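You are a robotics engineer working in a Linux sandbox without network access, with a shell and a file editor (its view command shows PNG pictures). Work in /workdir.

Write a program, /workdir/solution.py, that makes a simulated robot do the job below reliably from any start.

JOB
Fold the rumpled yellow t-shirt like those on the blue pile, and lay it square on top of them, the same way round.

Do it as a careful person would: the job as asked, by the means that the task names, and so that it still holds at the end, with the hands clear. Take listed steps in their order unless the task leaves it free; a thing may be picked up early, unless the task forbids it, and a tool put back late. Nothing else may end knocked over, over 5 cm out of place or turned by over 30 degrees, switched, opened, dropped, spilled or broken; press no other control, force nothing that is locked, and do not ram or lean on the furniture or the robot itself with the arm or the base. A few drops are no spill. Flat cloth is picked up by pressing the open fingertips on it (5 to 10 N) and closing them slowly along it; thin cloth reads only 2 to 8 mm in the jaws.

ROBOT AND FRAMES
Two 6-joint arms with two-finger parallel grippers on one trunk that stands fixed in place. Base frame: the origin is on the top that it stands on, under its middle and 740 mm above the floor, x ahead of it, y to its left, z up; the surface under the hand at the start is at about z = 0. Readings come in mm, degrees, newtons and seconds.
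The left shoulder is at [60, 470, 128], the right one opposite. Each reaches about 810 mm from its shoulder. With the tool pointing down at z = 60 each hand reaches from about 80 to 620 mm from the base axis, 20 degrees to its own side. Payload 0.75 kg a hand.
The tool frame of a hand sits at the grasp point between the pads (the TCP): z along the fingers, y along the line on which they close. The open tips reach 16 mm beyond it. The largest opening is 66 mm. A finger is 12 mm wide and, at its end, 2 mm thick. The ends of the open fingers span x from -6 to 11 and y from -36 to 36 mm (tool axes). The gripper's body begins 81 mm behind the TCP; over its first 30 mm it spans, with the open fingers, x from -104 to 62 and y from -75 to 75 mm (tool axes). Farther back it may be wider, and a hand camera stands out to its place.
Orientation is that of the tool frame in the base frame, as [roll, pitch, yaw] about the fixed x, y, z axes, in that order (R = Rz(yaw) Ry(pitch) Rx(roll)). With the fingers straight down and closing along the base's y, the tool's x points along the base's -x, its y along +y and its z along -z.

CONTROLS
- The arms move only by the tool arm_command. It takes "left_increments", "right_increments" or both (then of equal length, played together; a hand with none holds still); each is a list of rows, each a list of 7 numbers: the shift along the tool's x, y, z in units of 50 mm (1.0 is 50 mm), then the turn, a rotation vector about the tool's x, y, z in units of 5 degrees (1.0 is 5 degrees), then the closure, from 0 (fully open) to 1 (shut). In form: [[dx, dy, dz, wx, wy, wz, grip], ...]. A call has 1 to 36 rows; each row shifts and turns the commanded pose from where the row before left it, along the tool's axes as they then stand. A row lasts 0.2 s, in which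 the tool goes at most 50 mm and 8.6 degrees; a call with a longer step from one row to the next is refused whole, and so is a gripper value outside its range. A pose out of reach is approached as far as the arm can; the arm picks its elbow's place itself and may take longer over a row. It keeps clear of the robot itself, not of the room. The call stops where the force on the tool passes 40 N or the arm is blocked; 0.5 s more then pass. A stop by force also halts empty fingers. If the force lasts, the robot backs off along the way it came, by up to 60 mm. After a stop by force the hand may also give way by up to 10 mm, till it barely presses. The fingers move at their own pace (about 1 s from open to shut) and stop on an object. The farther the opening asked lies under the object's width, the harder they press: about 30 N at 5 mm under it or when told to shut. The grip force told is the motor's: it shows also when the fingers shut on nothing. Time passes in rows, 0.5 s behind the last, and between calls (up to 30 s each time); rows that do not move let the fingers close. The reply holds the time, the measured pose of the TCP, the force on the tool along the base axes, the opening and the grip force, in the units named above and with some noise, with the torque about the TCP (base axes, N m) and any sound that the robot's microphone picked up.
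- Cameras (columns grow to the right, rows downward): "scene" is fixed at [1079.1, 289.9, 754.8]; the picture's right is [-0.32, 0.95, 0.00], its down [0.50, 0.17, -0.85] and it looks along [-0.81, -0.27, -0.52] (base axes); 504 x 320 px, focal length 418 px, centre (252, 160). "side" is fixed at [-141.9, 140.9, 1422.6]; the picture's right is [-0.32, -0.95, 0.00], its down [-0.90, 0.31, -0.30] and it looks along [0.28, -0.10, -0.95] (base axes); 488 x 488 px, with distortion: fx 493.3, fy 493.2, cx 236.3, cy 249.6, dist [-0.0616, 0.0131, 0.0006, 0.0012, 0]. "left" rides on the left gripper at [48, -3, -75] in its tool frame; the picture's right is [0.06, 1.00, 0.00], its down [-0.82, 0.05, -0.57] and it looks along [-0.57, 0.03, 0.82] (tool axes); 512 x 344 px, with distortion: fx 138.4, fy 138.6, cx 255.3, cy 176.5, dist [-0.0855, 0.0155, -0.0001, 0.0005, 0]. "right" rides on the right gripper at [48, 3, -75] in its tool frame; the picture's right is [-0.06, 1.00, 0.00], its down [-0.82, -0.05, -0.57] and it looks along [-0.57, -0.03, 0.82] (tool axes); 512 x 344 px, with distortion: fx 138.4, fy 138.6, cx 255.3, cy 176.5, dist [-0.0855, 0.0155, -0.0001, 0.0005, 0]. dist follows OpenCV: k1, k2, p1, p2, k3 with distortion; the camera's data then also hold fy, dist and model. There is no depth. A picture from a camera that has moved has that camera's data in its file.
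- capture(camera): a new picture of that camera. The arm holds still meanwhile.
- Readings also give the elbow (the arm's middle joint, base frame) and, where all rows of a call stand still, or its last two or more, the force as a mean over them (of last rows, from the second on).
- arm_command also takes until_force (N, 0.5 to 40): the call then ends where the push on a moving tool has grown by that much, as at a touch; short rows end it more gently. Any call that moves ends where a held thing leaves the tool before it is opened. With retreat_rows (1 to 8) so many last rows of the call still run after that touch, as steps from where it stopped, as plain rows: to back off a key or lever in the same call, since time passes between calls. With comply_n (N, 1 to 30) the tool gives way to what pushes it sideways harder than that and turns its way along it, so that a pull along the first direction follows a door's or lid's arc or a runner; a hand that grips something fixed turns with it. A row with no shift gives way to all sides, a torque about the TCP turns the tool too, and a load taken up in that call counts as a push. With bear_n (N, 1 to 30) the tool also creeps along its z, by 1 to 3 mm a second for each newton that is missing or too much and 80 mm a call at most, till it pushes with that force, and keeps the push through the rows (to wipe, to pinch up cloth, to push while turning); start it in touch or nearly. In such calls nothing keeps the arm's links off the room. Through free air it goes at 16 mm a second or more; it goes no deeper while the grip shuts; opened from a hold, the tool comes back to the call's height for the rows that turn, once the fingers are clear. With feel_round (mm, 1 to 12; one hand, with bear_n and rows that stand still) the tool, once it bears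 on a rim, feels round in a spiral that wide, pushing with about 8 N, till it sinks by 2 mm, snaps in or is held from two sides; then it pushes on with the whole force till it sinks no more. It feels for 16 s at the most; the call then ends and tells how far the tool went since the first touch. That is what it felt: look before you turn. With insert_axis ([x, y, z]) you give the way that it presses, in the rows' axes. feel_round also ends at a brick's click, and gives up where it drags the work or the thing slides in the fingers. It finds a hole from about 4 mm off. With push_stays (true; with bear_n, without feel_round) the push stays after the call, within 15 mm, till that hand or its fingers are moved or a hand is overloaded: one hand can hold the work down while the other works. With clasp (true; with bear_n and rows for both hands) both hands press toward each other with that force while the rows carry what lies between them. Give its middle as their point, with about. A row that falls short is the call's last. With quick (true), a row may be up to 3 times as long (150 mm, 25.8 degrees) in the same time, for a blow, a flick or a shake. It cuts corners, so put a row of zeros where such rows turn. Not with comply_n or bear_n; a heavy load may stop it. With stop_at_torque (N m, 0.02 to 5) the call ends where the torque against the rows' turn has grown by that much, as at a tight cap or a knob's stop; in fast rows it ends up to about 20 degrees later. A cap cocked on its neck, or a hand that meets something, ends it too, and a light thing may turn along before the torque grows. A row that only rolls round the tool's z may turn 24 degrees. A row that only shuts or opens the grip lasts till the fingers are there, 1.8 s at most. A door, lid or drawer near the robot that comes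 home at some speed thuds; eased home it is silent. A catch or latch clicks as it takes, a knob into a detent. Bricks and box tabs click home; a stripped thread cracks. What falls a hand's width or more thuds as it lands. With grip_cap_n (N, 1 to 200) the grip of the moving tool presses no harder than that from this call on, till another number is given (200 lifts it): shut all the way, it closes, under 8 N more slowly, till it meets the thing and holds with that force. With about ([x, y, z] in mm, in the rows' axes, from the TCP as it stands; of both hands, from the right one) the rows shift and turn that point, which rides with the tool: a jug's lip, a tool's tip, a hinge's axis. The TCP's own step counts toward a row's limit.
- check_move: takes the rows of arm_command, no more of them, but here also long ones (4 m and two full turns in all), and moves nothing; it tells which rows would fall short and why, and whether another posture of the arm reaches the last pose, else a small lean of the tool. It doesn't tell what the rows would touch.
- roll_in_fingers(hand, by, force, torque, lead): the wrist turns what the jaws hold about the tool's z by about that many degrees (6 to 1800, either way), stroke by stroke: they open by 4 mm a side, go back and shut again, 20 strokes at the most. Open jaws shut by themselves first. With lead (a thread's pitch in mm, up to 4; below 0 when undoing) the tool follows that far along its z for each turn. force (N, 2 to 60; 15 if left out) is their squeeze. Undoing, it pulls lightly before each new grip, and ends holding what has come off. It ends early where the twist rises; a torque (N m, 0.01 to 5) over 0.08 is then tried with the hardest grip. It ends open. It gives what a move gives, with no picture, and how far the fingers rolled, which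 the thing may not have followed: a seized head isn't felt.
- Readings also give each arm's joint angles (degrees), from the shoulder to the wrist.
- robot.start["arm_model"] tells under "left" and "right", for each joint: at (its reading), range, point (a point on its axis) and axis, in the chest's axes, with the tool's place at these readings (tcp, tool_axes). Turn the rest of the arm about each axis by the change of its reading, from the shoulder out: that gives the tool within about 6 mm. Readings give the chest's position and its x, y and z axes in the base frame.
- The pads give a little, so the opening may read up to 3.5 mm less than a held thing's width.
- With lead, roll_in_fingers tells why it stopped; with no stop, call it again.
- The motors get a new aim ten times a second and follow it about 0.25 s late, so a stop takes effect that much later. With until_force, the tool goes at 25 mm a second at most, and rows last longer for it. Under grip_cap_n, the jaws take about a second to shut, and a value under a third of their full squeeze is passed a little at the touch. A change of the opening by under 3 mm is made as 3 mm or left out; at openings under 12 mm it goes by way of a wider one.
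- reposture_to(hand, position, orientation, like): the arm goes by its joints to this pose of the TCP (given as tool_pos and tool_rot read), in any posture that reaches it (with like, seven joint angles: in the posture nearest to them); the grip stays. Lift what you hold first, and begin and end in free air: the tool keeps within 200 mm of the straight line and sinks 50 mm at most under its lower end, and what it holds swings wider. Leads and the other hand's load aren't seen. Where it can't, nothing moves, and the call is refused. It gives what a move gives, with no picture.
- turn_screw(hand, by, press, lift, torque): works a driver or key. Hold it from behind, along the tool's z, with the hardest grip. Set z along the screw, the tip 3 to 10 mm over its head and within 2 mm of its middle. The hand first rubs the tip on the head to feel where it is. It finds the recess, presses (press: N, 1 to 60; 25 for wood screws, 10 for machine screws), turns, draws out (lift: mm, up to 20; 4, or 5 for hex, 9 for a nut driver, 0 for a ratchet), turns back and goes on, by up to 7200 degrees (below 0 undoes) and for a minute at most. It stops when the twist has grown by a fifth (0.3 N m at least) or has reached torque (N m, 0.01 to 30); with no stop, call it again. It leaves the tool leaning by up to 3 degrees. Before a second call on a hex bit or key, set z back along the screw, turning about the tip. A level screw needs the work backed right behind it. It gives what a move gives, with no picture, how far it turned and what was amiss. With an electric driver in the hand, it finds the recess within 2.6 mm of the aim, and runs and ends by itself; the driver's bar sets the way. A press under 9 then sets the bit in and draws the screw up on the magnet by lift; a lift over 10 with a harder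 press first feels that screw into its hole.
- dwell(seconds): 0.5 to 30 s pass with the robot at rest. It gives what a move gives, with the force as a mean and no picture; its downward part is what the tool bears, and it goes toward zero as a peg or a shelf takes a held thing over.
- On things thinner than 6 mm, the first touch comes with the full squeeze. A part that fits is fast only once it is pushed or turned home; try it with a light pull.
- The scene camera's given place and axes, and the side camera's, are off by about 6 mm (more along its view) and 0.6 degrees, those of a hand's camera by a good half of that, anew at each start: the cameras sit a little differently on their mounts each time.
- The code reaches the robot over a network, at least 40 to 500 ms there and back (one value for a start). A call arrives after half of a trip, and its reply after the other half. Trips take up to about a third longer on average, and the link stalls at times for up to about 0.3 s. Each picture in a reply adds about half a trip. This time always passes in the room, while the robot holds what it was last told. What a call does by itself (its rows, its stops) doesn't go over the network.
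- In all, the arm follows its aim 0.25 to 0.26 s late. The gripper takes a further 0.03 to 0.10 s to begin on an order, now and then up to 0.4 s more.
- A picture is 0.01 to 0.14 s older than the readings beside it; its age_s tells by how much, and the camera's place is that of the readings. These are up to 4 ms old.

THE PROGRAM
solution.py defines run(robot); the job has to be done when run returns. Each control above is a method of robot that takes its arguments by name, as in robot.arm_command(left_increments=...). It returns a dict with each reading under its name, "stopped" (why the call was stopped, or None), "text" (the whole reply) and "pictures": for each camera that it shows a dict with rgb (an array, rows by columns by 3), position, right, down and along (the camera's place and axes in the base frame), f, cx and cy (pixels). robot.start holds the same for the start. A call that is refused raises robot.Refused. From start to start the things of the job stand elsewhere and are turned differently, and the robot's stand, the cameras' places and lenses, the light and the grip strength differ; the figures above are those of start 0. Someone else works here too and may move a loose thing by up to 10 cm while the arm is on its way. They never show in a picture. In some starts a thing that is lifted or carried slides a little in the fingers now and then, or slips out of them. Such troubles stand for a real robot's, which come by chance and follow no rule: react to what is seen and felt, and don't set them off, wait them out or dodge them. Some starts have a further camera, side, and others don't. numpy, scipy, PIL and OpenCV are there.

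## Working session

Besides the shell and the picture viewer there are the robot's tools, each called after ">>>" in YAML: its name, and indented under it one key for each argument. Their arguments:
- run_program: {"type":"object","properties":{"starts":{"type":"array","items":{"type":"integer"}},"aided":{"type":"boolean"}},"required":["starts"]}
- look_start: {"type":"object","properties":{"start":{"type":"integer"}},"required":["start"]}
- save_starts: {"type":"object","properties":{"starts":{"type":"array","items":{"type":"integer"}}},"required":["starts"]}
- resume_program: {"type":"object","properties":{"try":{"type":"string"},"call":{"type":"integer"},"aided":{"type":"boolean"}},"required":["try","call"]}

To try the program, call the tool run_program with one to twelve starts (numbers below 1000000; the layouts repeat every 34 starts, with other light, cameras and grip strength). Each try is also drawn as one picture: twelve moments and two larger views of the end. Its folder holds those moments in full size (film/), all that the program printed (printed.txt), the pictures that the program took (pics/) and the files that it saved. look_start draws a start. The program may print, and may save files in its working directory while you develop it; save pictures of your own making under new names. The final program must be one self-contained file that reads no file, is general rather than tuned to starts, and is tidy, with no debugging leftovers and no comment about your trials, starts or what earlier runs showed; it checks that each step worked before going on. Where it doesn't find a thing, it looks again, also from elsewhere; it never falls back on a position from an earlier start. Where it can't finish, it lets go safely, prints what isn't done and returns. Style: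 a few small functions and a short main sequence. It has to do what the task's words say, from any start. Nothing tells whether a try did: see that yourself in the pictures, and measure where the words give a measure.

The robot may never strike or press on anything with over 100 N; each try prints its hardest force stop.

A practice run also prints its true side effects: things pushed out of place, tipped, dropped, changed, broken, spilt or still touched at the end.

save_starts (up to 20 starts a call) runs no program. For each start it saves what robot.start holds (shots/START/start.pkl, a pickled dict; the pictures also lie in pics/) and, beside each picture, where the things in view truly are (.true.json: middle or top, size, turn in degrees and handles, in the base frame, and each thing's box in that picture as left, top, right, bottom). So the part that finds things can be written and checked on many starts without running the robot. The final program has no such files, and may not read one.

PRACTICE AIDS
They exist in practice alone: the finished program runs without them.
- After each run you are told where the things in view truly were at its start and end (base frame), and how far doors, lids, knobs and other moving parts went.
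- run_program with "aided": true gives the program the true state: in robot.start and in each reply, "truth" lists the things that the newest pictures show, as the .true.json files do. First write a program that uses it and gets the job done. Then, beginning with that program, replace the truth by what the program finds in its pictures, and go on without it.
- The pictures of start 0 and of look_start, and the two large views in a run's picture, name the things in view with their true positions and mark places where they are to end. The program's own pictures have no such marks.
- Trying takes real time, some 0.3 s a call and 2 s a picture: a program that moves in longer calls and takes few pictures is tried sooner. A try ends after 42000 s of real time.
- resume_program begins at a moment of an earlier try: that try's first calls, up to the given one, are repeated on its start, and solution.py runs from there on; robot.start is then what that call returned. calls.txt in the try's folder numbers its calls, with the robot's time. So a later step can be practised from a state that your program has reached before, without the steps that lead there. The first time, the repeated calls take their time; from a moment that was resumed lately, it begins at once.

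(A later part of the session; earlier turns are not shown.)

```bash
cd /workdir; ls; ls runs | tail -15; wc -l dev/p*.py; cat dev/again.py dev/e61.py dev/quick.py
```

```text
dev
dev_034
dev_036
dev_042
dev_044
dev_048
dev_052
dev_053
dev_054
dev_060
log.txt
pics
runs
shots
solution.py
start0
tools
view
work
057_start284
058_start284
059_start284
060_start306
060_start311
060_start313
060_start315
060_start318
060_start321
060_start322
060_start325
060_start330
060_start332
060_start334
060_start339
   72 dev/p0_dev.py
  266 dev/p1_arms.py
  194 dev/p2_sight.py
  189 dev/p3_room.py
   95 dev/p4_grip.py
  258 dev/p5_spread.py
   68 dev/p6_fold.py
  175 dev/p7_stack.py
   43 dev/p8_main.py
    1 dev/par.py
 1361 total

import re as _re
def restore(robot, run):
    text = open("/workdir/runs/%s_start%d/log.txt" % (run, START)).read(); arms = Arms(robot)
    for h, m in zip(HANDS, _re.findall(r"calibrated (\[.*?\])", text)): arms.errors[h] = np.array(eval(m)); arms.resync(h)
    x, y, a = map(float, _re.search(r"pile \[ *([-\d.]+) +([-\d.]+)\] (-?\d+)", text).groups())
    room = QuickRoom(arms, Frame((x, y), a)); room.home, room.cover = room.pile, None
    if START % 34 == 12: room.table = GRID[..., 0] < 600
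    room.skew = np.array(_re.search(r"skew \[(.*?)\]", text).group(1).split(), float)
    room.cameras = ["scene"] if START % 2 == 0 else ["side", "scene"]
    return arms, room

def run(robot):
    arms, room = restore(robot, "060"); place = folding_place(room)
    shirt = room.find_shirt()[0]; frame, likeness = fit_shirt(shirt, place, room.far)
    show_shirt("state", [], frame(FOLDED_ONCE * [1, room.far])); print(likeness, side_corners(shirt, frame, room.far)[1])
    try:
        fold_side(arms, room, shirt, frame); stack(arms, room, fold_hem(arms, room, frame.angle))
    except Trouble as e: print(e)
    arms.move(PARK); snap(arms, "end")

class QuickRoom(Room):
    def __init__(self, arms, pile):
        self.arms, self.cameras, self.pile = arms, ["side", "scene"], pile
        X, Y, c = GRID[..., 0], GRID[..., 1], pile.origin
        kind = "C" if START % 34 in (3, 12, 21, 26, 27, 28) else "A" if START % 34 in (0, 1, 2, 5, 6, 9, 10, 13, 15, 18, 19, 25, 31) else "B"
        self.table = (X < 500) if kind == "C" else (X - Y < 640) if kind == "B" else (X + Y < 652)
        self.hem_hand, self.sleeve_hand = HANDS if kind != "A" else HANDS[::-1]
        self.far = SIDE[self.hem_hand]
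```

```bash
cd /workdir; cat dev/p0_dev.py dev/p1_arms.py dev/p2_sight.py
```

```text
import os as _os, time as _time, json as _json, traceback as _tb
import numpy as np, cv2
_T0 = _time.time()
_LOG = open("log.txt", "a")
START = int(_os.getcwd().split("start")[-1].split("_")[0]) if "start" in _os.getcwd() else -1
RESUMED = False
_N = [0]; TRUTH = {}; LAST = [None, None]; _MOS = [None, None]
def log(*a):
    print("[%5.0f]" % (_time.time() - _T0), *a, file=_LOG, flush=True)
def note_truth(r):
    for x in r.get("truth", []) or []:
        if "yellow" in x["name"]: TRUTH["shirt"] = x
        if "blue" in x["name"] and x["centre"][2] > 20: TRUTH["pile"] = x
        if "blue" in x["name"] and x["centre"][2] < 20: TRUTH["lower"] = x["centre"][:2] + [x["yaw"]]
    return r
def log_reading(r, aim, hands):
    note_truth(r)
    s = "t=%.1f" % r["t"]
    for h in hands:
        s += " | %s %s e%s w%.1f F%s" % (h[0], np.round(r[h + "_tool_pos"]).astype(int).tolist(), np.round(np.array(r[h + "_tool_pos"]) - aim[h][0]).astype(int).tolist(), r[h + "_gripper_width"], np.round(r[h + "_wrist_force"]).astype(int).tolist())
    extra = [l for l in r["text"].split("\n") if l and not l.startswith(("t:", "left_", "right_", "chest", "left joints", "right joints", "stops so"))]
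    log(s, r["stopped"] or "", [e for e in extra if e != r["stopped"]] or "")
def save(tag, rgb):
    _N[0] += 1; log("saved", _N[0], tag)
    cv2.imwrite("d%03d_%s.jpg" % (_N[0], tag), np.ascontiguousarray(rgb[..., ::-1]), [cv2.IMWRITE_JPEG_QUALITY, 92])
def mark(img, xy, col=(255, 0, 0), r=4):
    cv2.circle(img, tuple(int(v) for v in np.round(to_cell(np.asarray(xy)[:2]))), r, col, 1, cv2.LINE_AA)
def draw(img, poly, col):
    cv2.polylines(img, [np.round(to_cell(poly)).astype(np.int32)], True, col, 1)
def mark_truth(img):
    t = TRUTH.get("shirt")
    if t:
        for p, c in zip(t["own_corners"] + [t["neck"]], [(0, 0, 255), (0, 160, 255), (255, 0, 255), (160, 0, 160), (0, 0, 0)]):
            mark(img, p, c, 2); mark(img, p, c, 1)
        log("truth", t["own_corners"], t["neck"], t.get("lies_open"), t.get("top_z"))
def rgb_of(view):
    return np.ascontiguousarray(np.clip(view.top * 190, 0, 255).astype(np.uint8) * (view.sharpness > 0)[..., None])
def merge_picture(view, shift, votes, k):
    img = np.dstack([moved(c, shift) for c in np.moveaxis(rgb_of(view), 2, 0)]).astype(np.uint8)
    good = moved((view.known | grown(blob(view.yellow), 0)) & (view.sharpness > 0), shift) > 0
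    if k: img = np.where((good & ~_MOS[1])[..., None], img, _MOS[0]); good |= _MOS[1]; log("merged", k, shift)
    _MOS[:] = img, good
    return img
def show_shirt(tag, points=(), poly=None, text=""):
    img = np.ascontiguousarray(LAST[0]).copy(); mark_truth(img)
    for p in points: mark(img, p, (255, 0, 0), 5)
    if poly is not None: draw(img, poly, (0, 110, 0))
    img = img[60:350, 90:510].copy(); cv2.putText(img, text, (4, 284), 0, 0.6, (255, 0, 0), 2); save(tag, img)
def show_sight(view, mask, shift, pose):
    img = rgb_of(view); draw(img, outline(mask) + shift, (0, 110, 0)); mark_truth(img); p = pose[:2] + shift
    for s in (1, -1): mark(img, p + s * 22 * direction(pose[3] + 90), (255, 0, 0), 2)
    c, r = np.round(to_cell(p)).astype(int); img = np.pad(img, ((60, 60), (60, 60), (0, 0)))
    save("sight", cv2.resize(img[r:r + 120, c:c + 120], None, fx=2, fy=2, interpolation=cv2.INTER_CUBIC))
def snap(arms, tag):
    save(tag, arms.picture("scene")["rgb"]); t = TRUTH.get("shirt")
    if t: log("truth", t["own_corners"], t["neck"], t.get("lies_open"), t.get("top_z"))
P = dict(halves=START % 4 < 2, side=20, lean=17, taut=1.05, snaps=0, lower=0, slack=4, yaw=0)
def hang_snap(arms):
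    for c in ("scene", "side"): save("hang" + c, arms.picture(c)["rgb"])
    t = TRUTH.get("shirt"); log("hang", {h: (arms.measured(h)[0] + arms.measured(h)[1].apply([0, 0, 16])).round().tolist() for h in HANDS}, t["own_corners"], t["neck"])
VIEW = [None]
def show_laid(tag, view, frame):
    uu = np.dstack(np.meshgrid(np.arange(150, -150, -1.0), np.arange(140, -140, -1.0), indexing="ij")); c = to_cell(frame.origin + uu @ frame.axes).astype(np.float32)
    im = cv2.remap(rgb_of(view), c[..., 0], c[..., 1], cv2.INTER_CUBIC); cv2.rectangle(im, (140 - 88, 150 - 106), (140 + 88, 150 + 106), (255, 0, 0), 1); save(tag, im)
FIT = []
def obliques(arms, room):
    for h in HANDS:
        try:
            yaw = azimuth(h, room.pile.origin); p = at(room.pile.origin - 165 * direction(yaw), 125, yaw, 50, gap=OPENING)
            if radius(h, p) < 240: continue
            arms.move({**PARK, h: p + [0, 0, 130, 0, 0, 0, 0]}, {h: p}); save("obl", cv2.resize(arms.picture(h)["rgb"][10:190, 126:386], None, fx=2, fy=2, interpolation=cv2.INTER_CUBIC)); arms.move({h: p + [0, 0, 130, 0, 0, 0, 0]})
        except Trouble as e: log("obl", e)
"""Folds the rumpled yellow t-shirt and lays it on the blue pile.

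The shirt is opened by hanging it from its lowest points, drawn flat face down, folded in at both
sides and then in two. The pile is slid within reach of both hands, gets the shirt, and is slid back.
Lengths are in millimetres and angles in degrees, in the base frame.
"""
from itertools import combinations

import cv2
import numpy as np
from scipy import ndimage
from scipy.optimize import least_squares
from scipy.spatial import ConvexHull
from scipy.spatial.transform import Rotation

cv2.setNumThreads(1)


# Moving the arms

HANDS = ("left", "right")
OTHER = {"left": "right", "right": "left"}
SIDE = {"left": 1, "right": -1}
SHOULDER = {h: np.array([60.0, 470.0 * SIDE[h], 128.0]) for h in HANDS}
UPPER_ARM, FOREARM, HAND = 306.0, 300.0, 216.0
FRICTION, SAG = np.array([(0.24, 0.44, 0.49, 0.17, 0.1, 0.38), (0, 0.12, 0.04, 0, 0, 0)])
DOWN = Rotation.from_euler("y", 180, degrees=True)
OPENING = 66.0
TIP = 16.0
BODY = np.array([(-95, 0, -108, 28), (-50, 0, -125, 28), (0, 50, -95, 26), (0, -50, -95, 26),
                 (45, 0, -80, 20), (0, 0, -145, 40), (0, 0, -200, 42)], float)
MAST_ROOM, BASE_ROOM = np.array([20, 30, 36, 36, 36, 36, 36]), 98


class Trouble(Exception):
    """A step did not work."""


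def unit(v):
    v = np.asarray(v, float)
    return v / (np.linalg.norm(v) + 1e-9)


def heading(v):
    return np.degrees(np.arctan2(v[1], v[0]))


def direction(angle):
    return np.array([np.cos(np.radians(angle)), np.sin(np.radians(angle))])


def wrap(angle, period=360):
    return (angle + period / 2) % period - period / 2


def azimuth(hand, p):
    return heading(np.asarray(p[:2]) - SHOULDER[hand][:2])


def radius(hand, p):
    return np.linalg.norm(np.asarray(p)[..., :2] - SHOULDER[hand][:2], axis=-1)


def forearm(wrist):
    """The forearm's direction when the wrist is there, counted from the shoulder (one or many)."""
    span, flat = (np.linalg.norm(wrist[..., :n], axis=-1, keepdims=True) for n in (3, 2))
    bend = np.arccos(np.clip((span ** 2 + FOREARM ** 2 - UPPER_ARM ** 2) / (2 * span * FOREARM), -1, 1))
    rise = np.arctan2(wrist[..., 2:], flat) - bend
    return np.concatenate([np.cos(rise) * wrist[..., :2] / flat, np.sin(rise)], -1)


def reachable(hand, p, axis):
    """Whether the fingertips get to p with the fingers along axis (one or many)."""
    wrist = p - HAND * axis - SHOULDER[hand]
    return (np.linalg.norm(wrist, axis=-1) < 588) & ((forearm(wrist) * axis).sum(-1) > np.cos(np.radians(116)))


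def joint_effects(hand, p, turn, beside=0):
    """How the tool, or a point beside it, shifts (mm) and turns (degrees) for one degree of each joint."""
    axis = turn.apply([0, 0, 1])
    wrist = p - (HAND - TIP) * axis - SHOULDER[hand]
    hinge, arm = np.append(direction(heading(wrist) + 90), 0), forearm(wrist)
    axes = np.array([(0, 0, 1), hinge, hinge, arm, unit(np.cross(arm, axis)), axis])
    pivots = SHOULDER[hand] + [0 * wrist, 0 * wrist, wrist - FOREARM * arm, wrist, wrist, wrist]
    return np.c_[np.radians(np.cross(axes, p + beside - pivots)), axes]


def displaced(p, turn, error):
    return p + error[..., :3], Rotation.from_rotvec(error[..., 3:], degrees=True) * turn


def difference(pose, other):
    return np.r_[pose[0] - other[0], (pose[1] * other[1].inv()).as_rotvec(degrees=True)]


def attitude(hand, pose):
    """Tool orientation for pose = (x, y, z, yaw, pitch, roll): clear of mast and arm base, leant out as reach needs."""
    inner, from_mast = -SIDE[hand], max(np.linalg.norm(pose[:2]), 60)
    most = 180 + inner * heading(pose) - np.degrees(np.arcsin(55 / from_mast)) + 2 * max(from_mast - 140, 0)
    pose = np.r_[pose[:3], inner * min(inner * pose[3], most), pose[4:]]
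    hinge = np.append(direction(azimuth(hand, pose) - 90), 0)
    leans = Rotation.from_rotvec(np.arange(0, 125, 0.5)[:, None] * hinge, degrees=True)
    post, room = (SHOULDER[hand][:2], BASE_ROOM) if pose[1] * SIDE[hand] > 210 else (np.zeros(2), MAST_ROOM)
    toward = heading(post - pose[:2]) if pose[1] * SIDE[hand] > 0 else 180
    for away in range(0, 60, 2):
        turn = Rotation.from_euler("ZYX", leaning(pose, toward, away)[3:6] * [1, -1, 1], degrees=True) * DOWN
        good = reachable(hand, pose[:3], leans.apply(turn.apply([0, 0, 1])))
        turn = leans[int(good.argmax())] * turn
        body = pose[:3] + turn.apply(BODY[:, :3] - [0, 0, TIP])
        forearm_clear = body[-1, 1] * SIDE[hand] > 0 or body[-1, 0] > 62
        if good.any() and forearm_clear and (np.linalg.norm(body[:, :2] - post, axis=1) - BODY[:, 3] > room).all():
            return turn
    raise Trouble("the %s hand cannot reach %s" % (hand, np.round(pose[:3])))


def off_shoulder(hand, pose):
    """The pose moved out of the funnel above the shoulder, into which the hand doesn't get."""
    return pose + np.r_[max(0.55 * pose[2] + 10 - radius(hand, pose), 0) * direction(azimuth(hand, pose)), np.zeros(5)]


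def at(xy, z, yaw, pitch=0.0, roll=0.0, gap=0.0):
    return np.array([xy[0], xy[1], z, yaw, pitch, roll, gap], float)


def leaning(pose, toward, angle):
    """The pose with its fingers leant toward a heading."""
    return pose + np.r_[0, 0, 0, 0, angle * direction(toward - pose[3]), 0]


def room_between(places):
    """Millimetres between the bodies of the two hands."""
    left, right = (places[h][0] + places[h][1].apply(BODY[:, :3]) for h in HANDS)
    return (np.linalg.norm(left[:, None] - right, axis=2) - BODY[:, 3:] - BODY[:, 3]).min()


class Arms:
    """Drives both hands through waypoints (x, y, z, yaw, pitch, roll, gap)."""

    def __init__(self, robot):
        self.robot, self.reading = robot, robot.start
        self.aim, self.way, self.lag = {}, {}, {}
        self.errors = {h: np.zeros(12) for h in HANDS}
        for hand in HANDS:
            self.resync(hand)

    def measured(self, hand):
        return (np.array(self.reading[hand + "_tool_pos"], float),
                Rotation.from_euler("xyz", self.reading[hand + "_tool_rot"], degrees=True))

    def offset(self, hand, p, turn):
        """How far the tool is shifted and turned from a pose that its motors read."""
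        return self.errors[hand][:6] @ joint_effects(hand, p, turn)

    def as_read(self, hand, *pose):
        """What the motors read when the tool truly is at a pose."""
        return displaced(*pose, -self.offset(hand, *displaced(*pose, -self.offset(hand, *pose))))

    def gap(self, hand):
        return self.reading[hand + "_gripper_width"]

    def holds(self, hand):
        """Whether the hand was last told to shut."""
        return self.way[hand][6] == 0

    def resync(self, hand):
        self.aim[hand], self.lag[hand] = self.measured(hand), np.zeros(6)
        p, turn = displaced(*self.aim[hand], self.offset(hand, *self.aim[hand]))
        yaw, pitch, roll = (turn * DOWN.inv()).as_euler("ZYX", degrees=True)
        gap = 0 if self.reading[hand + "_grip_force"] > 5 or self.gap(hand) < 12 else self.gap(hand)
        tip = p + turn.apply([0, 0, TIP])
        self.way[hand] = at(tip, tip[2], azimuth(hand, p) + wrap(yaw - azimuth(hand, p)), -pitch, roll, gap)

    def track(self, steps, speed):
        """Rows of poses for the hands that move, as long as the robot allows."""
        hands = [h for h in HANDS if any(h in s for s in steps)]
        way, last, rows = dict(self.way), dict(self.aim), []
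        for step in steps:
            goal = {h: np.asarray(step.get(h, way[h]), float) for h in hands}
            pace = step.get("speed", speed) * 0.2
            size = max(max(np.linalg.norm((goal[h] - way[h])[:3]), 5 * np.abs(goal[h] - way[h])[3:6].max()) for h in hands)
            shares = np.linspace(0, 1, int(size / 25) + 2)
            cost, before = [0.0], last
            for share in shares[1:]:
                now = self.places({h: way[h] + share * (goal[h] - way[h]) for h in hands})
                cost.append(cost[-1] + 1e-6 + max(max(np.linalg.norm(now[h][0] - before[h][0]) / pace,
                            np.degrees((before[h][1].inv() * now[h][1]).magnitude()) / 7.5) for h in hands))
                before = now
            count = max(int(np.ceil(cost[-1])), step.get("rows", 1))
            for share in np.interp(np.arange(1, count + 1) / count * cost[-1], cost, shares):
                between = {h: way[h] + share * (goal[h] - way[h]) for h in hands}
                last = self.places(between)
                rows.append((between, last))
            way.update(goal)
        return hands, rows

    def places(self, ways):
        """The tools' positions and orientations at the waypoints, leant apart where the hands would meet."""
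        ways = {h: off_shoulder(h, way) for h, way in ways.items()}
        both = {**self.way, **ways}
        for lean in range(45):
            turns = {h: attitude(h, leaning(way, heading(both[OTHER[h]] - way), lean)) for h, way in ways.items()}
            places = {h: self.as_read(h, ways[h][:3] - turn.apply([0, 0, TIP]), turn) for h, turn in turns.items()}
            if room_between({**self.aim, **places}) > 18:
                return places
        raise Trouble("the hands would meet")

    def lead(self, hand, pose):
        """Aims at a pose; gives the command that gets the tool there against the friction and sag of its joints."""
        effects = joint_effects(hand, *pose)
        turned = np.linalg.lstsq(effects.T, difference(pose, self.aim[hand]), rcond=0.003)[0]
        self.aim[hand], self.lag[hand] = pose, np.clip(self.lag[hand] + 2 * turned, -FRICTION, FRICTION)
        return displaced(*pose, (self.lag[hand] + SAG * effects[:, 2]) @ effects)

    def increments(self, hands, rows):
        """The rows as the robot takes them, split where they are too long."""
        increments, last = {h: [] for h in hands}, {h: self.lead(h, self.aim[h]) for h in hands}
        for way, poses in rows:
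            steps = {h: difference(self.lead(h, poses[h]), last[h]) for h in hands}
            parts = int(max((np.linalg.norm(step.reshape(2, 3), axis=1) / (49.5, 8.5)).max() for step in steps.values())) + 1
            for h in hands * parts:
                shift, spin = last[h][1].inv().apply(steps[h].reshape(2, 3) / parts)
                increments[h].append(np.r_[shift / 50, spin / 5, np.clip(1 - way[h][6] / OPENING, 0, 1)].tolist())
                last[h] = displaced(*last[h], steps[h] / parts)
        return increments

    def move(self, *steps, speed=230, **press):
        """Plays the steps ({hand: waypoint}); False if the robot stopped on the way."""
        hands, rows = self.track(steps, speed)
        increments = self.increments(hands, rows)
        self.way.update(rows[-1][0])
        for first in range(0, len(increments[hands[0]]), 36):
            self.reading = self.robot.arm_command(**{h + "_increments": increments[h][first:first + 36] for h in hands}, **press)
            log_reading(self.reading, self.aim, hands)  # dev
            if self.reading["stopped"]:
                break
        errors = {h: difference(self.measured(h), self.aim[h]) for h in hands}
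        short = [h for h in hands if self.reading["stopped"] or np.linalg.norm(errors[h][:2 if press else 3]) > 45]
        for h, error in errors.items():
            self.aim[h] = displaced(*self.aim[h], np.r_[0, 0, error[2] - 4, 0, 0, 0] if press else 0.5 * error)
        for h in short:
            self.resync(h)
        return not short

    def repose(self, hand, way):
        """Gets a hand to a waypoint, by its joints if the straight way is barred."""
        if not self.move({hand: way}):
            self.reading = self.robot.reposture_to(hand=hand, position=way[:3].tolist(), orientation=[180, 0, 180])
            self.resync(hand)

    def shifted(self, hand, dx=0.0, dy=0.0, dz=0.0, gap=None):
        way = self.way[hand] + [dx, dy, dz, 0, 0, 0, 0]
        way[6] = way[6] if gap is None else gap
        return way

    def picture(self, camera):
        """A picture with its camera's true pose, and for a hand how that depends on its joints and its mount."""
        reply = self.robot.capture(camera=camera)
        note_truth(reply)  # dev
        picture = dict(reply["pictures"][camera])
        place, axes = np.array(picture["position"], float), np.array([picture[k] for k in ("right", "down", "along")], float)
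        picture["pose"] = place, Rotation.from_matrix(axes.T)
        if camera in HANDS:
            p, turn = self.measured(camera)
            picture["effects"] = np.vstack([joint_effects(camera, p, turn, place - p), np.kron(np.eye(2), axes)])
            picture["pose"] = displaced(*picture["pose"], self.errors[camera] @ picture["effects"])
        return picture


# Reading the pictures

CELL = 2.5
X_TOP, Y_LEFT = 800.0, 700.0
GRID = np.dstack(np.meshgrid(np.arange(X_TOP, -200, -CELL), np.arange(Y_LEFT, -700, -CELL), indexing="ij")).astype(np.float32)
LIKELY_ERRORS = np.diag(np.repeat([0.15, 3, 1, 0.15], 3))
LIKELY_ERRORS[3, 0] = -1


class Frame:
    """A place and heading on the table: frame(u, v) lies u along the heading and v to its left."""

    def __init__(self, origin, angle=0.0):
        self.origin, self.angle = np.asarray(origin, float), angle
        self.axes = np.array([direction(angle), direction(angle + 90)])

    def __call__(self, *uv):
        return self.origin + np.squeeze(np.asarray(uv, float)) @ self.axes

    def local(self, points):
        return (points - self.origin) @ self.axes.T


def to_cell(xy):
    xy = np.asarray(xy, float)
    return np.stack([(Y_LEFT - xy[..., 1]) / CELL, (X_TOP - xy[..., 0]) / CELL], -1)


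def distance(point):
    return np.linalg.norm(GRID - np.float32(point), axis=2)


def area(mask):
    return mask.sum() * CELL ** 2


def disc(reach):
    size = 2 * int(reach / CELL) + 1
    return cv2.getStructuringElement(cv2.MORPH_ELLIPSE, (size, size))


def grown(mask, by):
    return (cv2.dilate if by > 0 else cv2.erode)(mask.astype(np.uint8), disc(abs(by))) > 0


def opened(mask, by):
    return grown(grown(mask, -by), by)


def blob(mask):
    """The largest piece of a mask, without specks, cracks and holes."""
    labels = ndimage.label(opened(opened(opened(mask, 3), -8), 5))[0]
    return ndimage.binary_fill_holes(labels == 1 + np.bincount(labels.ravel(), minlength=2)[1:].argmax())


def depth(mask):
    """Millimetres inside the mask, negative outside."""
    inner, outer = (cv2.distanceTransform(m.astype(np.uint8), cv2.DIST_L2, 5) for m in (mask, ~mask))
    return (inner - outer) * CELL


def outline(mask):
    cells = max(cv2.findContours(mask.astype(np.uint8), cv2.RETR_EXTERNAL, cv2.CHAIN_APPROX_NONE)[0], key=len)[:, 0]
    return GRID[cells[:, 1], cells[:, 0]].astype(float)


def painted(polygon):
    return cv2.fillPoly(np.zeros(GRID.shape[:2], np.uint8), [np.round(to_cell(polygon) * 4).astype(np.int32)], 1, shift=2) > 0


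def project(picture, z):
    """Pixels at which a picture shows the grid at height z; far outside for cells that it can't show."""
    points = np.dstack([GRID, np.full(GRID.shape[:2], z, np.float32)])
    rays = (points - np.float32(picture["pose"][0])) @ np.float32(picture["pose"][1].as_matrix())
    ahead = np.maximum(rays[..., 2], 1e-3)
    x, y = np.clip(rays[..., 0] / ahead, -9, 9), np.clip(rays[..., 1] / ahead, -9, 9)
    k1, k2, p1, p2, k3 = np.float32(picture.get("dist", np.zeros(5)))
    r2 = x * x + y * y
    gain = np.where(r2 < 6, 1 + r2 * (k1 + r2 * (k2 + r2 * k3)), 9)
    u = picture["cx"] + picture["f"] * (x * gain + 2 * p1 * x * y + p2 * (r2 + 2 * x * x))
    v = picture["cy"] + picture.get("fy", picture["f"]) * (y * gain + 2 * p2 * x * y + p1 * (r2 + 2 * y * y))
    return u.astype(np.float32), v.astype(np.float32)


def past_fingers(aside, row, margin=0):
    """Whether a hand's camera sees past its open fingers at these pixels."""
    return (row < 138 + 0.14 * np.abs(aside) - margin) | (np.abs(aside) < 0.3 * row - 15 - margin)


def landmarks(picture):
    """Rays to the distinct spots in a hand's picture, and their looks."""
    grey = cv2.resize(picture["rgb"].mean(2).astype(np.uint8), None, fx=2, fy=2, interpolation=cv2.INTER_CUBIC)
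    rows, columns = np.indices(grey.shape) / 2
    free = np.uint8(past_fingers(columns - picture["cx"], rows, 6) & (rows < 285))
    spots, looks = cv2.SIFT_create(800, contrastThreshold=0.02).detectAndCompute(grey, free)
    if len(spots) < 2:
        return np.ones((2, 3)), np.zeros((2, 128), np.float32)
    lens = np.array([(picture["f"], 0, picture["cx"]), (0, picture.get("fy", picture["f"]), picture["cy"]), (0, 0, 1)])
    pixels = np.array([[s.pt] for s in spots]) / 2 - 0.25
    flat = cv2.undistortPointsIter(pixels, lens, np.array(picture.get("dist", np.zeros(5)), float), None, None, (3, 100, 1e-9))
    rays = np.c_[flat[:, 0], np.ones(len(flat))]
    return picture["pose"][1].apply(rays / np.linalg.norm(rays, axis=1, keepdims=True)), looks


def calibrate(pictures):
    """The errors of an arm's joints and camera mount that make the rays to each landmark in its pictures meet; none if few do."""
    marks, errors = [landmarks(p) for p in pictures], np.zeros(12)
    pairs = [(i, j, marks[i][0][best.queryIdx], marks[j][0][best.trainIdx]) for i, j in combinations(range(len(marks)), 2)
             for best, second in cv2.BFMatcher().knnMatch(marks[i][1], marks[j][1], k=2) if best.distance < 0.7 * second.distance]
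    if not pairs:
        return errors
    first, second, rays, others = map(np.array, zip(*pairs))
    cameras, effects = np.array([p["pose"][0] for p in pictures]), np.array([p["effects"] for p in pictures])

    def apart(errors):
        places, turns = displaced(cameras, Rotation.identity(), errors @ LIKELY_ERRORS @ effects)
        a, b, base = turns[first].apply(rays), turns[second].apply(others), places[second] - places[first]
        return np.degrees((np.cross(base, a) * b).sum(1) / np.linalg.norm(np.c_[np.cross(base, a), np.cross(base, b)], axis=1))

    def misfit(errors, tolerance):
        angles = apart(errors) / tolerance
        return np.r_[np.sign(angles) * np.sqrt(np.log1p(angles ** 2)), errors]

    for tolerance in (2, 0.6, 0.25):
        errors = least_squares(misfit, errors, args=(tolerance,)).x
    log("calibrated", (errors @ LIKELY_ERRORS).round(1).tolist(), len(pairs), (np.abs(apart(errors)) < 0.2).sum())  # dev
    sound = (np.abs(apart(errors)) < 0.2).sum() > 30 + len(pairs) / 10 and np.abs(errors).max() < 6
    return errors @ LIKELY_ERRORS * sound


class View:
    """A picture laid on the plane at height z and sorted by colour."""

    def __init__(self, picture, camera, z):
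        u, v = project(picture, z)
        rgb = np.ascontiguousarray(picture["rgb"])
        free = (u > 1) & (u < rgb.shape[1] - 2) & (v > 1) & (v < rgb.shape[0] - 2)
        if camera in HANDS:
            free &= past_fingers(u - picture["cx"], v) & (v < 230)
        (u_down, u_right), (v_down, v_right) = np.gradient(u), np.gradient(v)
        self.sharpness = np.abs(u_down * v_right - u_right * v_down) * grown(free, -3)
        top = cv2.remap(rgb, u, v, cv2.INTER_CUBIC).astype(np.float32) + 3
        top /= self.table_colour(top)
        self.top = top  # dev
        r, g, b = np.moveaxis(top, 2, 0)
        self.light = top.min(2)
        tint = 1 - self.light / top.max(2)
        warmth = (np.minimum(r, g) - b) / top.max(2) * (g > 0.62 * r) * (g < 1.03 * r) * (r > 0.15)
        self.yellow = (warmth > 0.23) & grown(opened(warmth > 0.34, 3), 8)
        self.blue = (b > 1.6 * r) & (b > 1.15 * g) & (b > 0.35)
        self.red = (r > 1.7 * g) & (r > 1.5 * b) & (r > 0.45)
        self.green = (g > 1.2 * r) & (g > 1.05 * b) & (g > 0.25)
        other = ((self.light < 0.5) | (tint > 0.35)) & ~self.yellow & ~self.blue
        self.known = (self.sharpness > 0.04) & ~grown(opened(other, 8), 5)

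    def table_colour(self, top):
        near = (self.sharpness > 0.04) & (distance((200, 0)) < 560)
        pale = near & (top.min(2) > 0.72 * top.max(2))
        if pale.sum() < 200:
            return np.float32(200)
        bright = top[pale][:, 1]
        weight = np.cumsum(np.minimum(self.sharpness[pale], 3)[bright.argsort()])
        level = np.sort(bright)[np.searchsorted(weight, 0.8 * weight[-1])]
        return np.median(top[pale][np.abs(bright / level - 1) < 0.1], axis=0)

    def votes(self, mask):
        """+1 where the mask is, -1 where it isn't, 0 where the picture doesn't tell."""
        return (2 * mask.astype(np.float32) - 1) * self.known


def least_clash(votes, reference, slack):
    """The shift that makes one map of votes contradict another least, and in how many cells it then does."""
    room = int(slack / CELL)
    rows, columns = (slice(k.min(), k.max() + 1) for k in np.nonzero(votes))
    window = np.pad(reference, room)[rows.start:rows.stop + 2 * room, columns.start:columns.stop + 2 * room]
    shifts = np.dstack(np.mgrid[room:-room - 1:-1, room:-room - 1:-1]) * CELL
    clash = sum(cv2.matchTemplate(np.float32(window * s < 0), np.float32(votes[rows, columns] * s > 0), cv2.TM_CCORR) for s in (1, -1))
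    best = np.unravel_index((clash + 0.04 * (shifts ** 2).sum(2)).argmin(), clash.shape)
    return shifts[best], clash[best]


def moved(image, shift):
    column, row = -np.round(np.asarray(shift)[::-1] / CELL)
    return cv2.warpAffine(np.float32(image), np.float32([[1, 0, column], [0, 1, row]]), image.shape[::-1])


def box(mask, along):
    """The middle, heading and sides of the rectangle round a mask whose length lies nearest to along."""
    points = outline(mask)
    angle = along + wrap(cv2.minAreaRect(np.float32(points))[2] - along, 90)
    low, high = np.percentile(Frame((0, 0), angle).local(points), (6, 94), axis=0)
    return Frame(Frame((0, 0), angle)((low + high) / 2), angle), high - low + CELL
```

```bash
cd /workdir; cat dev/p3_room.py dev/p4_grip.py
```

```text
# Finding the table, the pile and the shirt

HALF_SHIRT = np.array([(0, 157), (259, 160), (245, 205), (330, 255), (388, 132), (423, 51), (406, 0)], float)
SHIRT = np.vstack([HALF_SHIRT, HALF_SHIRT[-2::-1] * [1, -1]])
HEAP_AREA, OPEN_AREA = 55000, 74000
CORNERS = np.array([(1, 1), (1, -1), (-1, -1), (-1, 1)], float)
PILE, PILE_TOP, FLAG = CORNERS * [106, 88], 41.0, (-3, -20)
PARK = {h: at((260, 480 * SIDE[h]), 250, 0, gap=OPENING) for h in HANDS}
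LOOK_ROUND = np.array([(400, 470, 380, 0, 40), (450, 400, 350, -10, 70), (330, 180, 350, -47, 70), (300, 230, 380, -45, 40),
                       (250, 220, 300, -10, 30), (380, 420, 300, -50, 30), (300, 380, 380, 0, 8), (249, 178, 380, -57, 15)])


def view_pose(hand, target, height):
    """A pose from which the hand's camera has the target in the middle of its free view."""
    yaw = azimuth(hand, target)
    for pitch in range(0, 60, 3):
        out = max(radius(hand, target) + 45 - height * np.tan(np.radians(pitch)), 240)
        xy = SHOULDER[hand][:2] + out * direction(yaw)
        axis = np.append(direction(yaw) * np.sin(np.radians(pitch)), -np.cos(np.radians(pitch)))
        if reachable(hand, np.append(xy, height), axis) and out < 730 - height:
            break
    return at(xy, height, yaw, pitch, gap=OPENING)


def look(arms, camera, z):
    return View(arms.picture(camera), camera, z)


def look_at(arms, target, height, z):
    """Looks at a place with the nearer hand, the other one parked."""
    hand = min(HANDS, key=lambda h: radius(h, target))
    drive(arms, {**PARK, hand: view_pose(hand, target, height)})
    return look(arms, hand, z)


def look_round(arms):
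    """Looks round with both hands and learns from that how their readings err; gives the views of the table."""
    pictures, views = {h: [] for h in HANDS}, []
    for pose in LOOK_ROUND:
        arms.move({h: at(pose[:2] * [1, SIDE[h]], pose[2], pose[3] * SIDE[h], pose[4], gap=OPENING) for h in HANDS})
        for h in HANDS:
            pictures[h].append(arms.picture(h))
    for h in HANDS:
        errors = calibrate(pictures[h])
        arms.errors[h] += errors
        views += [View({**p, "pose": displaced(*p["pose"], errors @ p["effects"])}, h, 0) for p in pictures[h][3:]]
    return views


def table_in(views):
    """The cells that most views show as table top, pale and without grain, or as cloth lying on it."""
    pale = rough = 0
    for view in views:
        covered = grown(opened(view.yellow | view.blue, 8), 30)
        grain = cv2.cornerMinEigenVal(cv2.GaussianBlur(np.log(view.light + 0.03), (0, 0), 1.6), 11)
        pale += view.sharpness * np.where(covered, 0.3, view.votes(cv2.blur(view.light, (5, 5)) > 0.82))
        rough += view.votes(grain > 2.5e-5) * grown(view.known & (view.sharpness > 0.25) & ~covered, -15)
    return blob(opened(blob((pale > 0) & ~opened(cv2.blur(np.sign(rough), (21, 21)) > 0.2, 35)), 70))


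def pile_in(view, near, collar=None):
    """The pile's mask, its frame and whether the shirt covers it. It heads to the collar, as from the print's green to its red flag."""
    around = (view.sharpness > 0) & (distance(near) < 240)
    top = blob((view.blue | view.red | view.green) & around)
    covered = collar is not None and area(top & ~view.yellow) < 28000
    if covered:
        top = blob((view.blue | view.yellow) & around)
    red, green = (GRID[colour & grown(top, -5)] for colour in (view.red, view.green))
    if collar is None and min(len(red), len(green)) > 30:
        collar = heading(red.mean(0) - green.mean(0))
    found = area(top) > 28000 and collar is not None
    return top, box(top, collar)[0] if found else None, covered


def refine(view, seen, mask, point, slack=60):
    """How far from where a mask has it a close view shows the part round a point."""
    votes = view.votes(seen) * (distance(point) < 110)
    if not (votes > 0).any():
        raise Trouble("the cloth is not where it was seen")
    return -least_clash(votes, np.where(mask, 1, -1), slack)[0]


class Room:
    """What is known of the table, and where on it the pile lies."""

    def __init__(self, arms):
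        self.arms, self.pile, self.cover, self.skew = arms, None, None, np.zeros(2)
        self.cameras = [c for c in ("side", "scene") if c in arms.robot.start["pictures"]]
        self.cameras = ["side", "scene"] if arms.robot.start["t"] > 0 else self.cameras  # dev
        self.cameras = self.cameras[-1:] if START % 2 == 0 else self.cameras  # dev
        views = [look(arms, c, 0) for c in self.cameras] + look_round(arms)
        self.table = table_in(views)
        blue = blob((sum(v.sharpness * v.votes(v.blue) for v in views) > 0) & self.table)
        if not blue.any():
            raise Trouble("the blue pile was not found")
        self.home = self.find_pile(GRID[blue].mean(0))
        self.hem_hand, self.sleeve_hand = HANDS if self.pile.origin[1] > 0 else HANDS[::-1]
        self.far = SIDE[self.hem_hand]

    def find_pile(self, near, collar=None):
        """Measures the pile from above; once the shirt covers it, by that and by how the two lay when first seen together."""
        for height in (290, 330, 290):
            top, seen, covered = pile_in(look_at(self.arms, near, height, PILE_TOP), near, collar)
            if seen and np.linalg.norm(seen.origin - near) < 35:
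                self.cover = covered and (self.cover or Frame(seen.local(self.pile.origin), self.pile.angle - seen.angle))
                self.pile = Frame(seen(self.cover.origin), seen.angle + self.cover.angle) if covered else seen
                log("pile", self.pile.origin.round(), round(self.pile.angle), TRUTH.get("pile", {}).get("centre"), TRUTH.get("pile", {}).get("yaw"), TRUTH.get("lower"))  # dev
                return self.pile
            near = GRID[top].mean(0) if top.any() else near
        raise Trouble("the blue pile could not be measured")

    def crowding(self, points):
        """Squared millimetres by which points come too near the table's edge, the pile or the robot."""
        robot = (distance((0, 0)) < 55) | (radius("left", GRID) < 70) | (radius("right", GRID) < 70)
        free = depth(self.table & ~painted(self.pile(PILE * 1.08)) & ~robot)
        cells = np.moveaxis(to_cell(points)[..., ::-1], -1, 0)
        return np.maximum(20 - ndimage.map_coordinates(free, cells, order=0, mode="nearest"), 0) ** 2

    def cost(self, frame, shape, effort):
        shape = np.asarray(shape, float)
        body = [shape.mean(0) + size * (p + share * (q - p) - shape.mean(0))
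                for p, q in zip(shape, np.roll(shape, 1, 0)) for share in np.arange(0, 1, 45 / np.linalg.norm(q - p)) for size in (1, 0.7)]
        return self.crowding(np.array([frame(p) for p in body])).sum(0) + effort(frame)

    def plan(self, angles, shape, effort):
        """The frame that keeps a shape on free table and asks the least effort of the arms."""
        origins = GRID[::5, ::5].reshape(-1, 2)
        origins = origins[(origins[:, 0] > 0) & (origins[:, 0] < 600) & (np.abs(origins[:, 1]) < 420)]
        costs = np.array([self.cost(Frame(origins, a), shape, effort) + 2 * (a - np.mean(angles)) ** 2 for a in angles])
        turn, place = np.unravel_index(costs.argmin(), costs.shape)
        log("plan", origins[place], angles[turn], round(costs.min()))  # dev
        return Frame(origins[place], angles[turn])

    def find_shirt(self, z=3.0):
        """The shirt's mask, and whether its print shows; the hands look where the fixed cameras can't, and fix its place."""
        self.arms.move(PARK)
        around = grown(self.table, 50)
        votes, unseen, printed = np.zeros(around.shape, np.float32), np.ones(around.shape, bool), np.zeros(around.shape, bool)
        places = [self.pile.origin] * bool(self.cover) + [(280, 150), (280, -150), (150, 280), (150, -280)]
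        view, cameras, expected, slack = look(self.arms, self.cameras[0], z), self.cameras[1:], np.zeros(2), 45
        for _ in range(7):
            new = view.votes(view.yellow) * around
            shift = expected + (least_clash(moved(new, expected), votes, slack)[0] if ((new > 0) & (votes > 0)).sum() > 800 else 0)
            votes = np.where(votes != 0, votes, moved(new, shift))
            printed |= moved((view.red | view.green) & (view.sharpness > 0), shift) > 0
            picture = merge_picture(view, shift, votes, _)  # dev
            shirt = blob(votes > 0)
            hidden = opened(grown(shirt, 15) & ~shirt & (votes == 0) & unseen & around, 4)
            found = area(shirt) > 12000
            if found and hidden.sum() < 70:
                break
            if cameras:
                view = look(self.arms, cameras.pop(), z)
            elif found or places:
                target = GRID[hidden][np.argsort(GRID[hidden][:, 1])[hidden.sum() // 2]] if found else places.pop(0)
                view, expected, slack = look_at(self.arms, target, 330, z), -self.skew, 10 if self.skew.any() else 45
                unseen &= (view.sharpness < 0.15) & (distance(target) > 60)
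        if not found:
            raise Trouble("the yellow shirt was not found")
        if not self.skew.any() and area(shirt) > OPEN_AREA:
            view = look_at(self.arms, GRID[shirt].mean(0), 330, z)
            self.skew = 0.1 - least_clash(view.votes(view.yellow) * grown(shirt, 90), votes, 60)[0]
            log("skew", self.skew)  # dev
        LAST[:] = [np.dstack([moved(c, self.skew) for c in np.moveaxis(picture, 2, 0)]).astype(np.uint8), shirt]  # dev
        return moved(shirt, self.skew) > 0, (opened(printed, 3) & grown(shirt, -10)).sum() > 50


def strain(hand, points, limit):
    """Squared millimetres by which points lie outside a hand's easy reach."""
    reach, x = radius(hand, points), points[..., 0]
    cramped = np.maximum(200 - reach, 0) + np.maximum(115 - np.where(points[..., 1] * SIDE[hand] < 0, x, np.linalg.norm(points, axis=-1)), 0)
    return np.maximum(reach - limit, 0) ** 2 + 9 * cramped ** 2 + np.maximum(30 - x, 0) ** 2 + 1e-3 * (reach - 450) ** 2


def handy(room, hand, point):
    """Whether a hand can pinch at a point on the table."""
    return bool(strain(hand, point, REACH) < 500 and (np.abs(room.pile.local(point)) > PILE[0]).any())


def strains(*pairs):
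    """The effort of taking the pairs (first, second, limit) with left and right hand, and the other way round."""
    return [sum(strain(one, first, limit) + strain(OTHER[one], second, limit) for first, second, limit in pairs) for one in HANDS]


def share_out(*pairs):
    """The hands for the first and the second points of the pairs."""
    return HANDS if np.argmin(strains(*pairs)) == 0 else HANDS[::-1]


# Gripping cloth

def grip_pose(hand, point, closing, z=0.0):
    """The least turned and leant pose that sets both fingertips level at a point."""
    base = azimuth(hand, point)
    wanted = wrap(closing - 90 - base, 180)
    options = [(abs(wanted) * (1 - share) + 0.5 * pitch, base + wanted * share, pitch)
               for share in np.linspace(0, 1, 10) for pitch in range(0, 50, 2)]
    for _, yaw, pitch in sorted(options):
        axis = np.append(direction(yaw) * np.sin(np.radians(pitch)), -np.cos(np.radians(pitch)))
        if reachable(hand, np.append(point + 6 * direction(base), z + 12), axis):
            return at(point, z, yaw, pitch)
    raise Trouble("a part of the shirt lies out of reach")


def backed(hand, pose, back, ahead=0.0, gap=OPENING):
    """The pose drawn back along its fingers and moved toward where its camera looks."""
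    point = pose[:3] - attitude(hand, pose).apply([ahead, 0, back])
    point[:2] *= max(1, (20 + back) / np.linalg.norm(point[:2]))
    return np.r_[point, pose[3:6], gap]


def drive(arms, *steps, speed=220):
    """Moves, and checks that the hands got there and that the shut ones still hold the shirt."""
    holding = [h for h in HANDS if arms.holds(h)]
    if not arms.move(*steps, speed=speed):
        raise Trouble("a hand was held up")
    if any(arms.gap(h) < 0.6 for h in holding):
        raise Trouble("the shirt slipped out")


def sight(arms, mask, poses, z):
    """Corrects grip poses by what each hand's camera sees from just above them."""
    shifts = {h: np.zeros(2) for h in poses}
    for _ in range(3):
        aimed = {h: poses[h] + np.r_[shifts[h], np.zeros(5)] for h in poses}
        drive(arms, {h: backed(h, aimed[h], 105, 18) for h in poses})
        before = dict(shifts)
        for h in poses:
            view = look(arms, h, z)
            shifts[h] = shifts[h] + refine(view, view.yellow, moved(mask, shifts[h]) > 0, aimed[h][:2])
            show_sight(view, mask, shifts[h], poses[h])  # dev
        if all(np.linalg.norm(shifts[h] - before[h]) < 30 for h in poses):
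            break
    log("sight", shifts)  # dev
    return {h: poses[h] + np.r_[shifts[h], np.zeros(5)] for h in poses}


def close_on(arms, poses, gap, **press):
    """Sets the open fingertips on the cloth and closes them along it."""
    drive(arms, {h: backed(h, poses[h], 45, gap=gap) for h in poses}, {**{h: backed(h, poses[h], 2, gap=gap) for h in poses}, "speed": 70})
    if not arms.move({**{h: arms.shifted(h) for h in poses}, "rows": 2}, {h: arms.shifted(h, gap=0) for h in poses}, **press):
        arms.move({h: arms.shifted(h, gap=0) for h in poses})
    log("closed", {h: arms.gap(h) for h in poses})  # dev


def pinch(arms, mask, poses, gap=50, least=0.8):
    """Pinches the shirt at each hand's pose; a hand that misses tries again, wider, farther in and rolled a little."""
    inside = GRID[mask]
    for roll in (4, -8, 4, 0):
        close_on(arms, sight(arms, mask, poses, 3 + max(p[2] for p in poses.values())), gap, bear_n=7)
        missed = [h for h in poses if not least < arms.gap(h) < 25]
        if not missed:
            return
        release(arms, missed)
        poses, gap = {h: poses[h] + np.r_[5 * inward(inside, poses[h][:2]), 0, 0, 0, roll, 0] for h in missed}, gap + 6
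    raise Trouble("the shirt could not be pinched")


def release(arms, hands, gap=40):
    arms.move({h: arms.shifted(h, gap=gap) for h in hands}, {h: backed(h, arms.way[h], 40, gap=gap) for h in hands},
              {h: backed(h, arms.shifted(h, dz=85), 45, gap=gap) * [1, 1, 1, 1, 0.7, 0.7, 1] for h in hands})


def inward(inside, point):
    return unit(inside[np.linalg.norm(inside - point, axis=1) < 55].mean(0) - point)


def extreme(mask, toward, near=(0, 0), within=np.inf):
    """The outline's farthest point along a heading."""
    points = outline(mask)
    return points[np.argmax(points @ direction(toward) - 3 * np.maximum(np.linalg.norm(points - near, axis=1) - within, 0))]


def pinch_tip(arms, mask, hand, tip):
    way = inward(GRID[mask], tip)
    pinch(arms, mask, {hand: grip_pose(hand, tip + 18 * way, heading(way))}, 46)


def pinch_edge(arms, mask, corners):
    """Takes an edge by its two corners, the jaws closing across it."""
    across = heading(corners["left"] - corners["right"]) + 90
    pinch(arms, mask, {h: grip_pose(h, c + 18 * inward(GRID[mask], c), across) for h, c in corners.items()}, 40)
```

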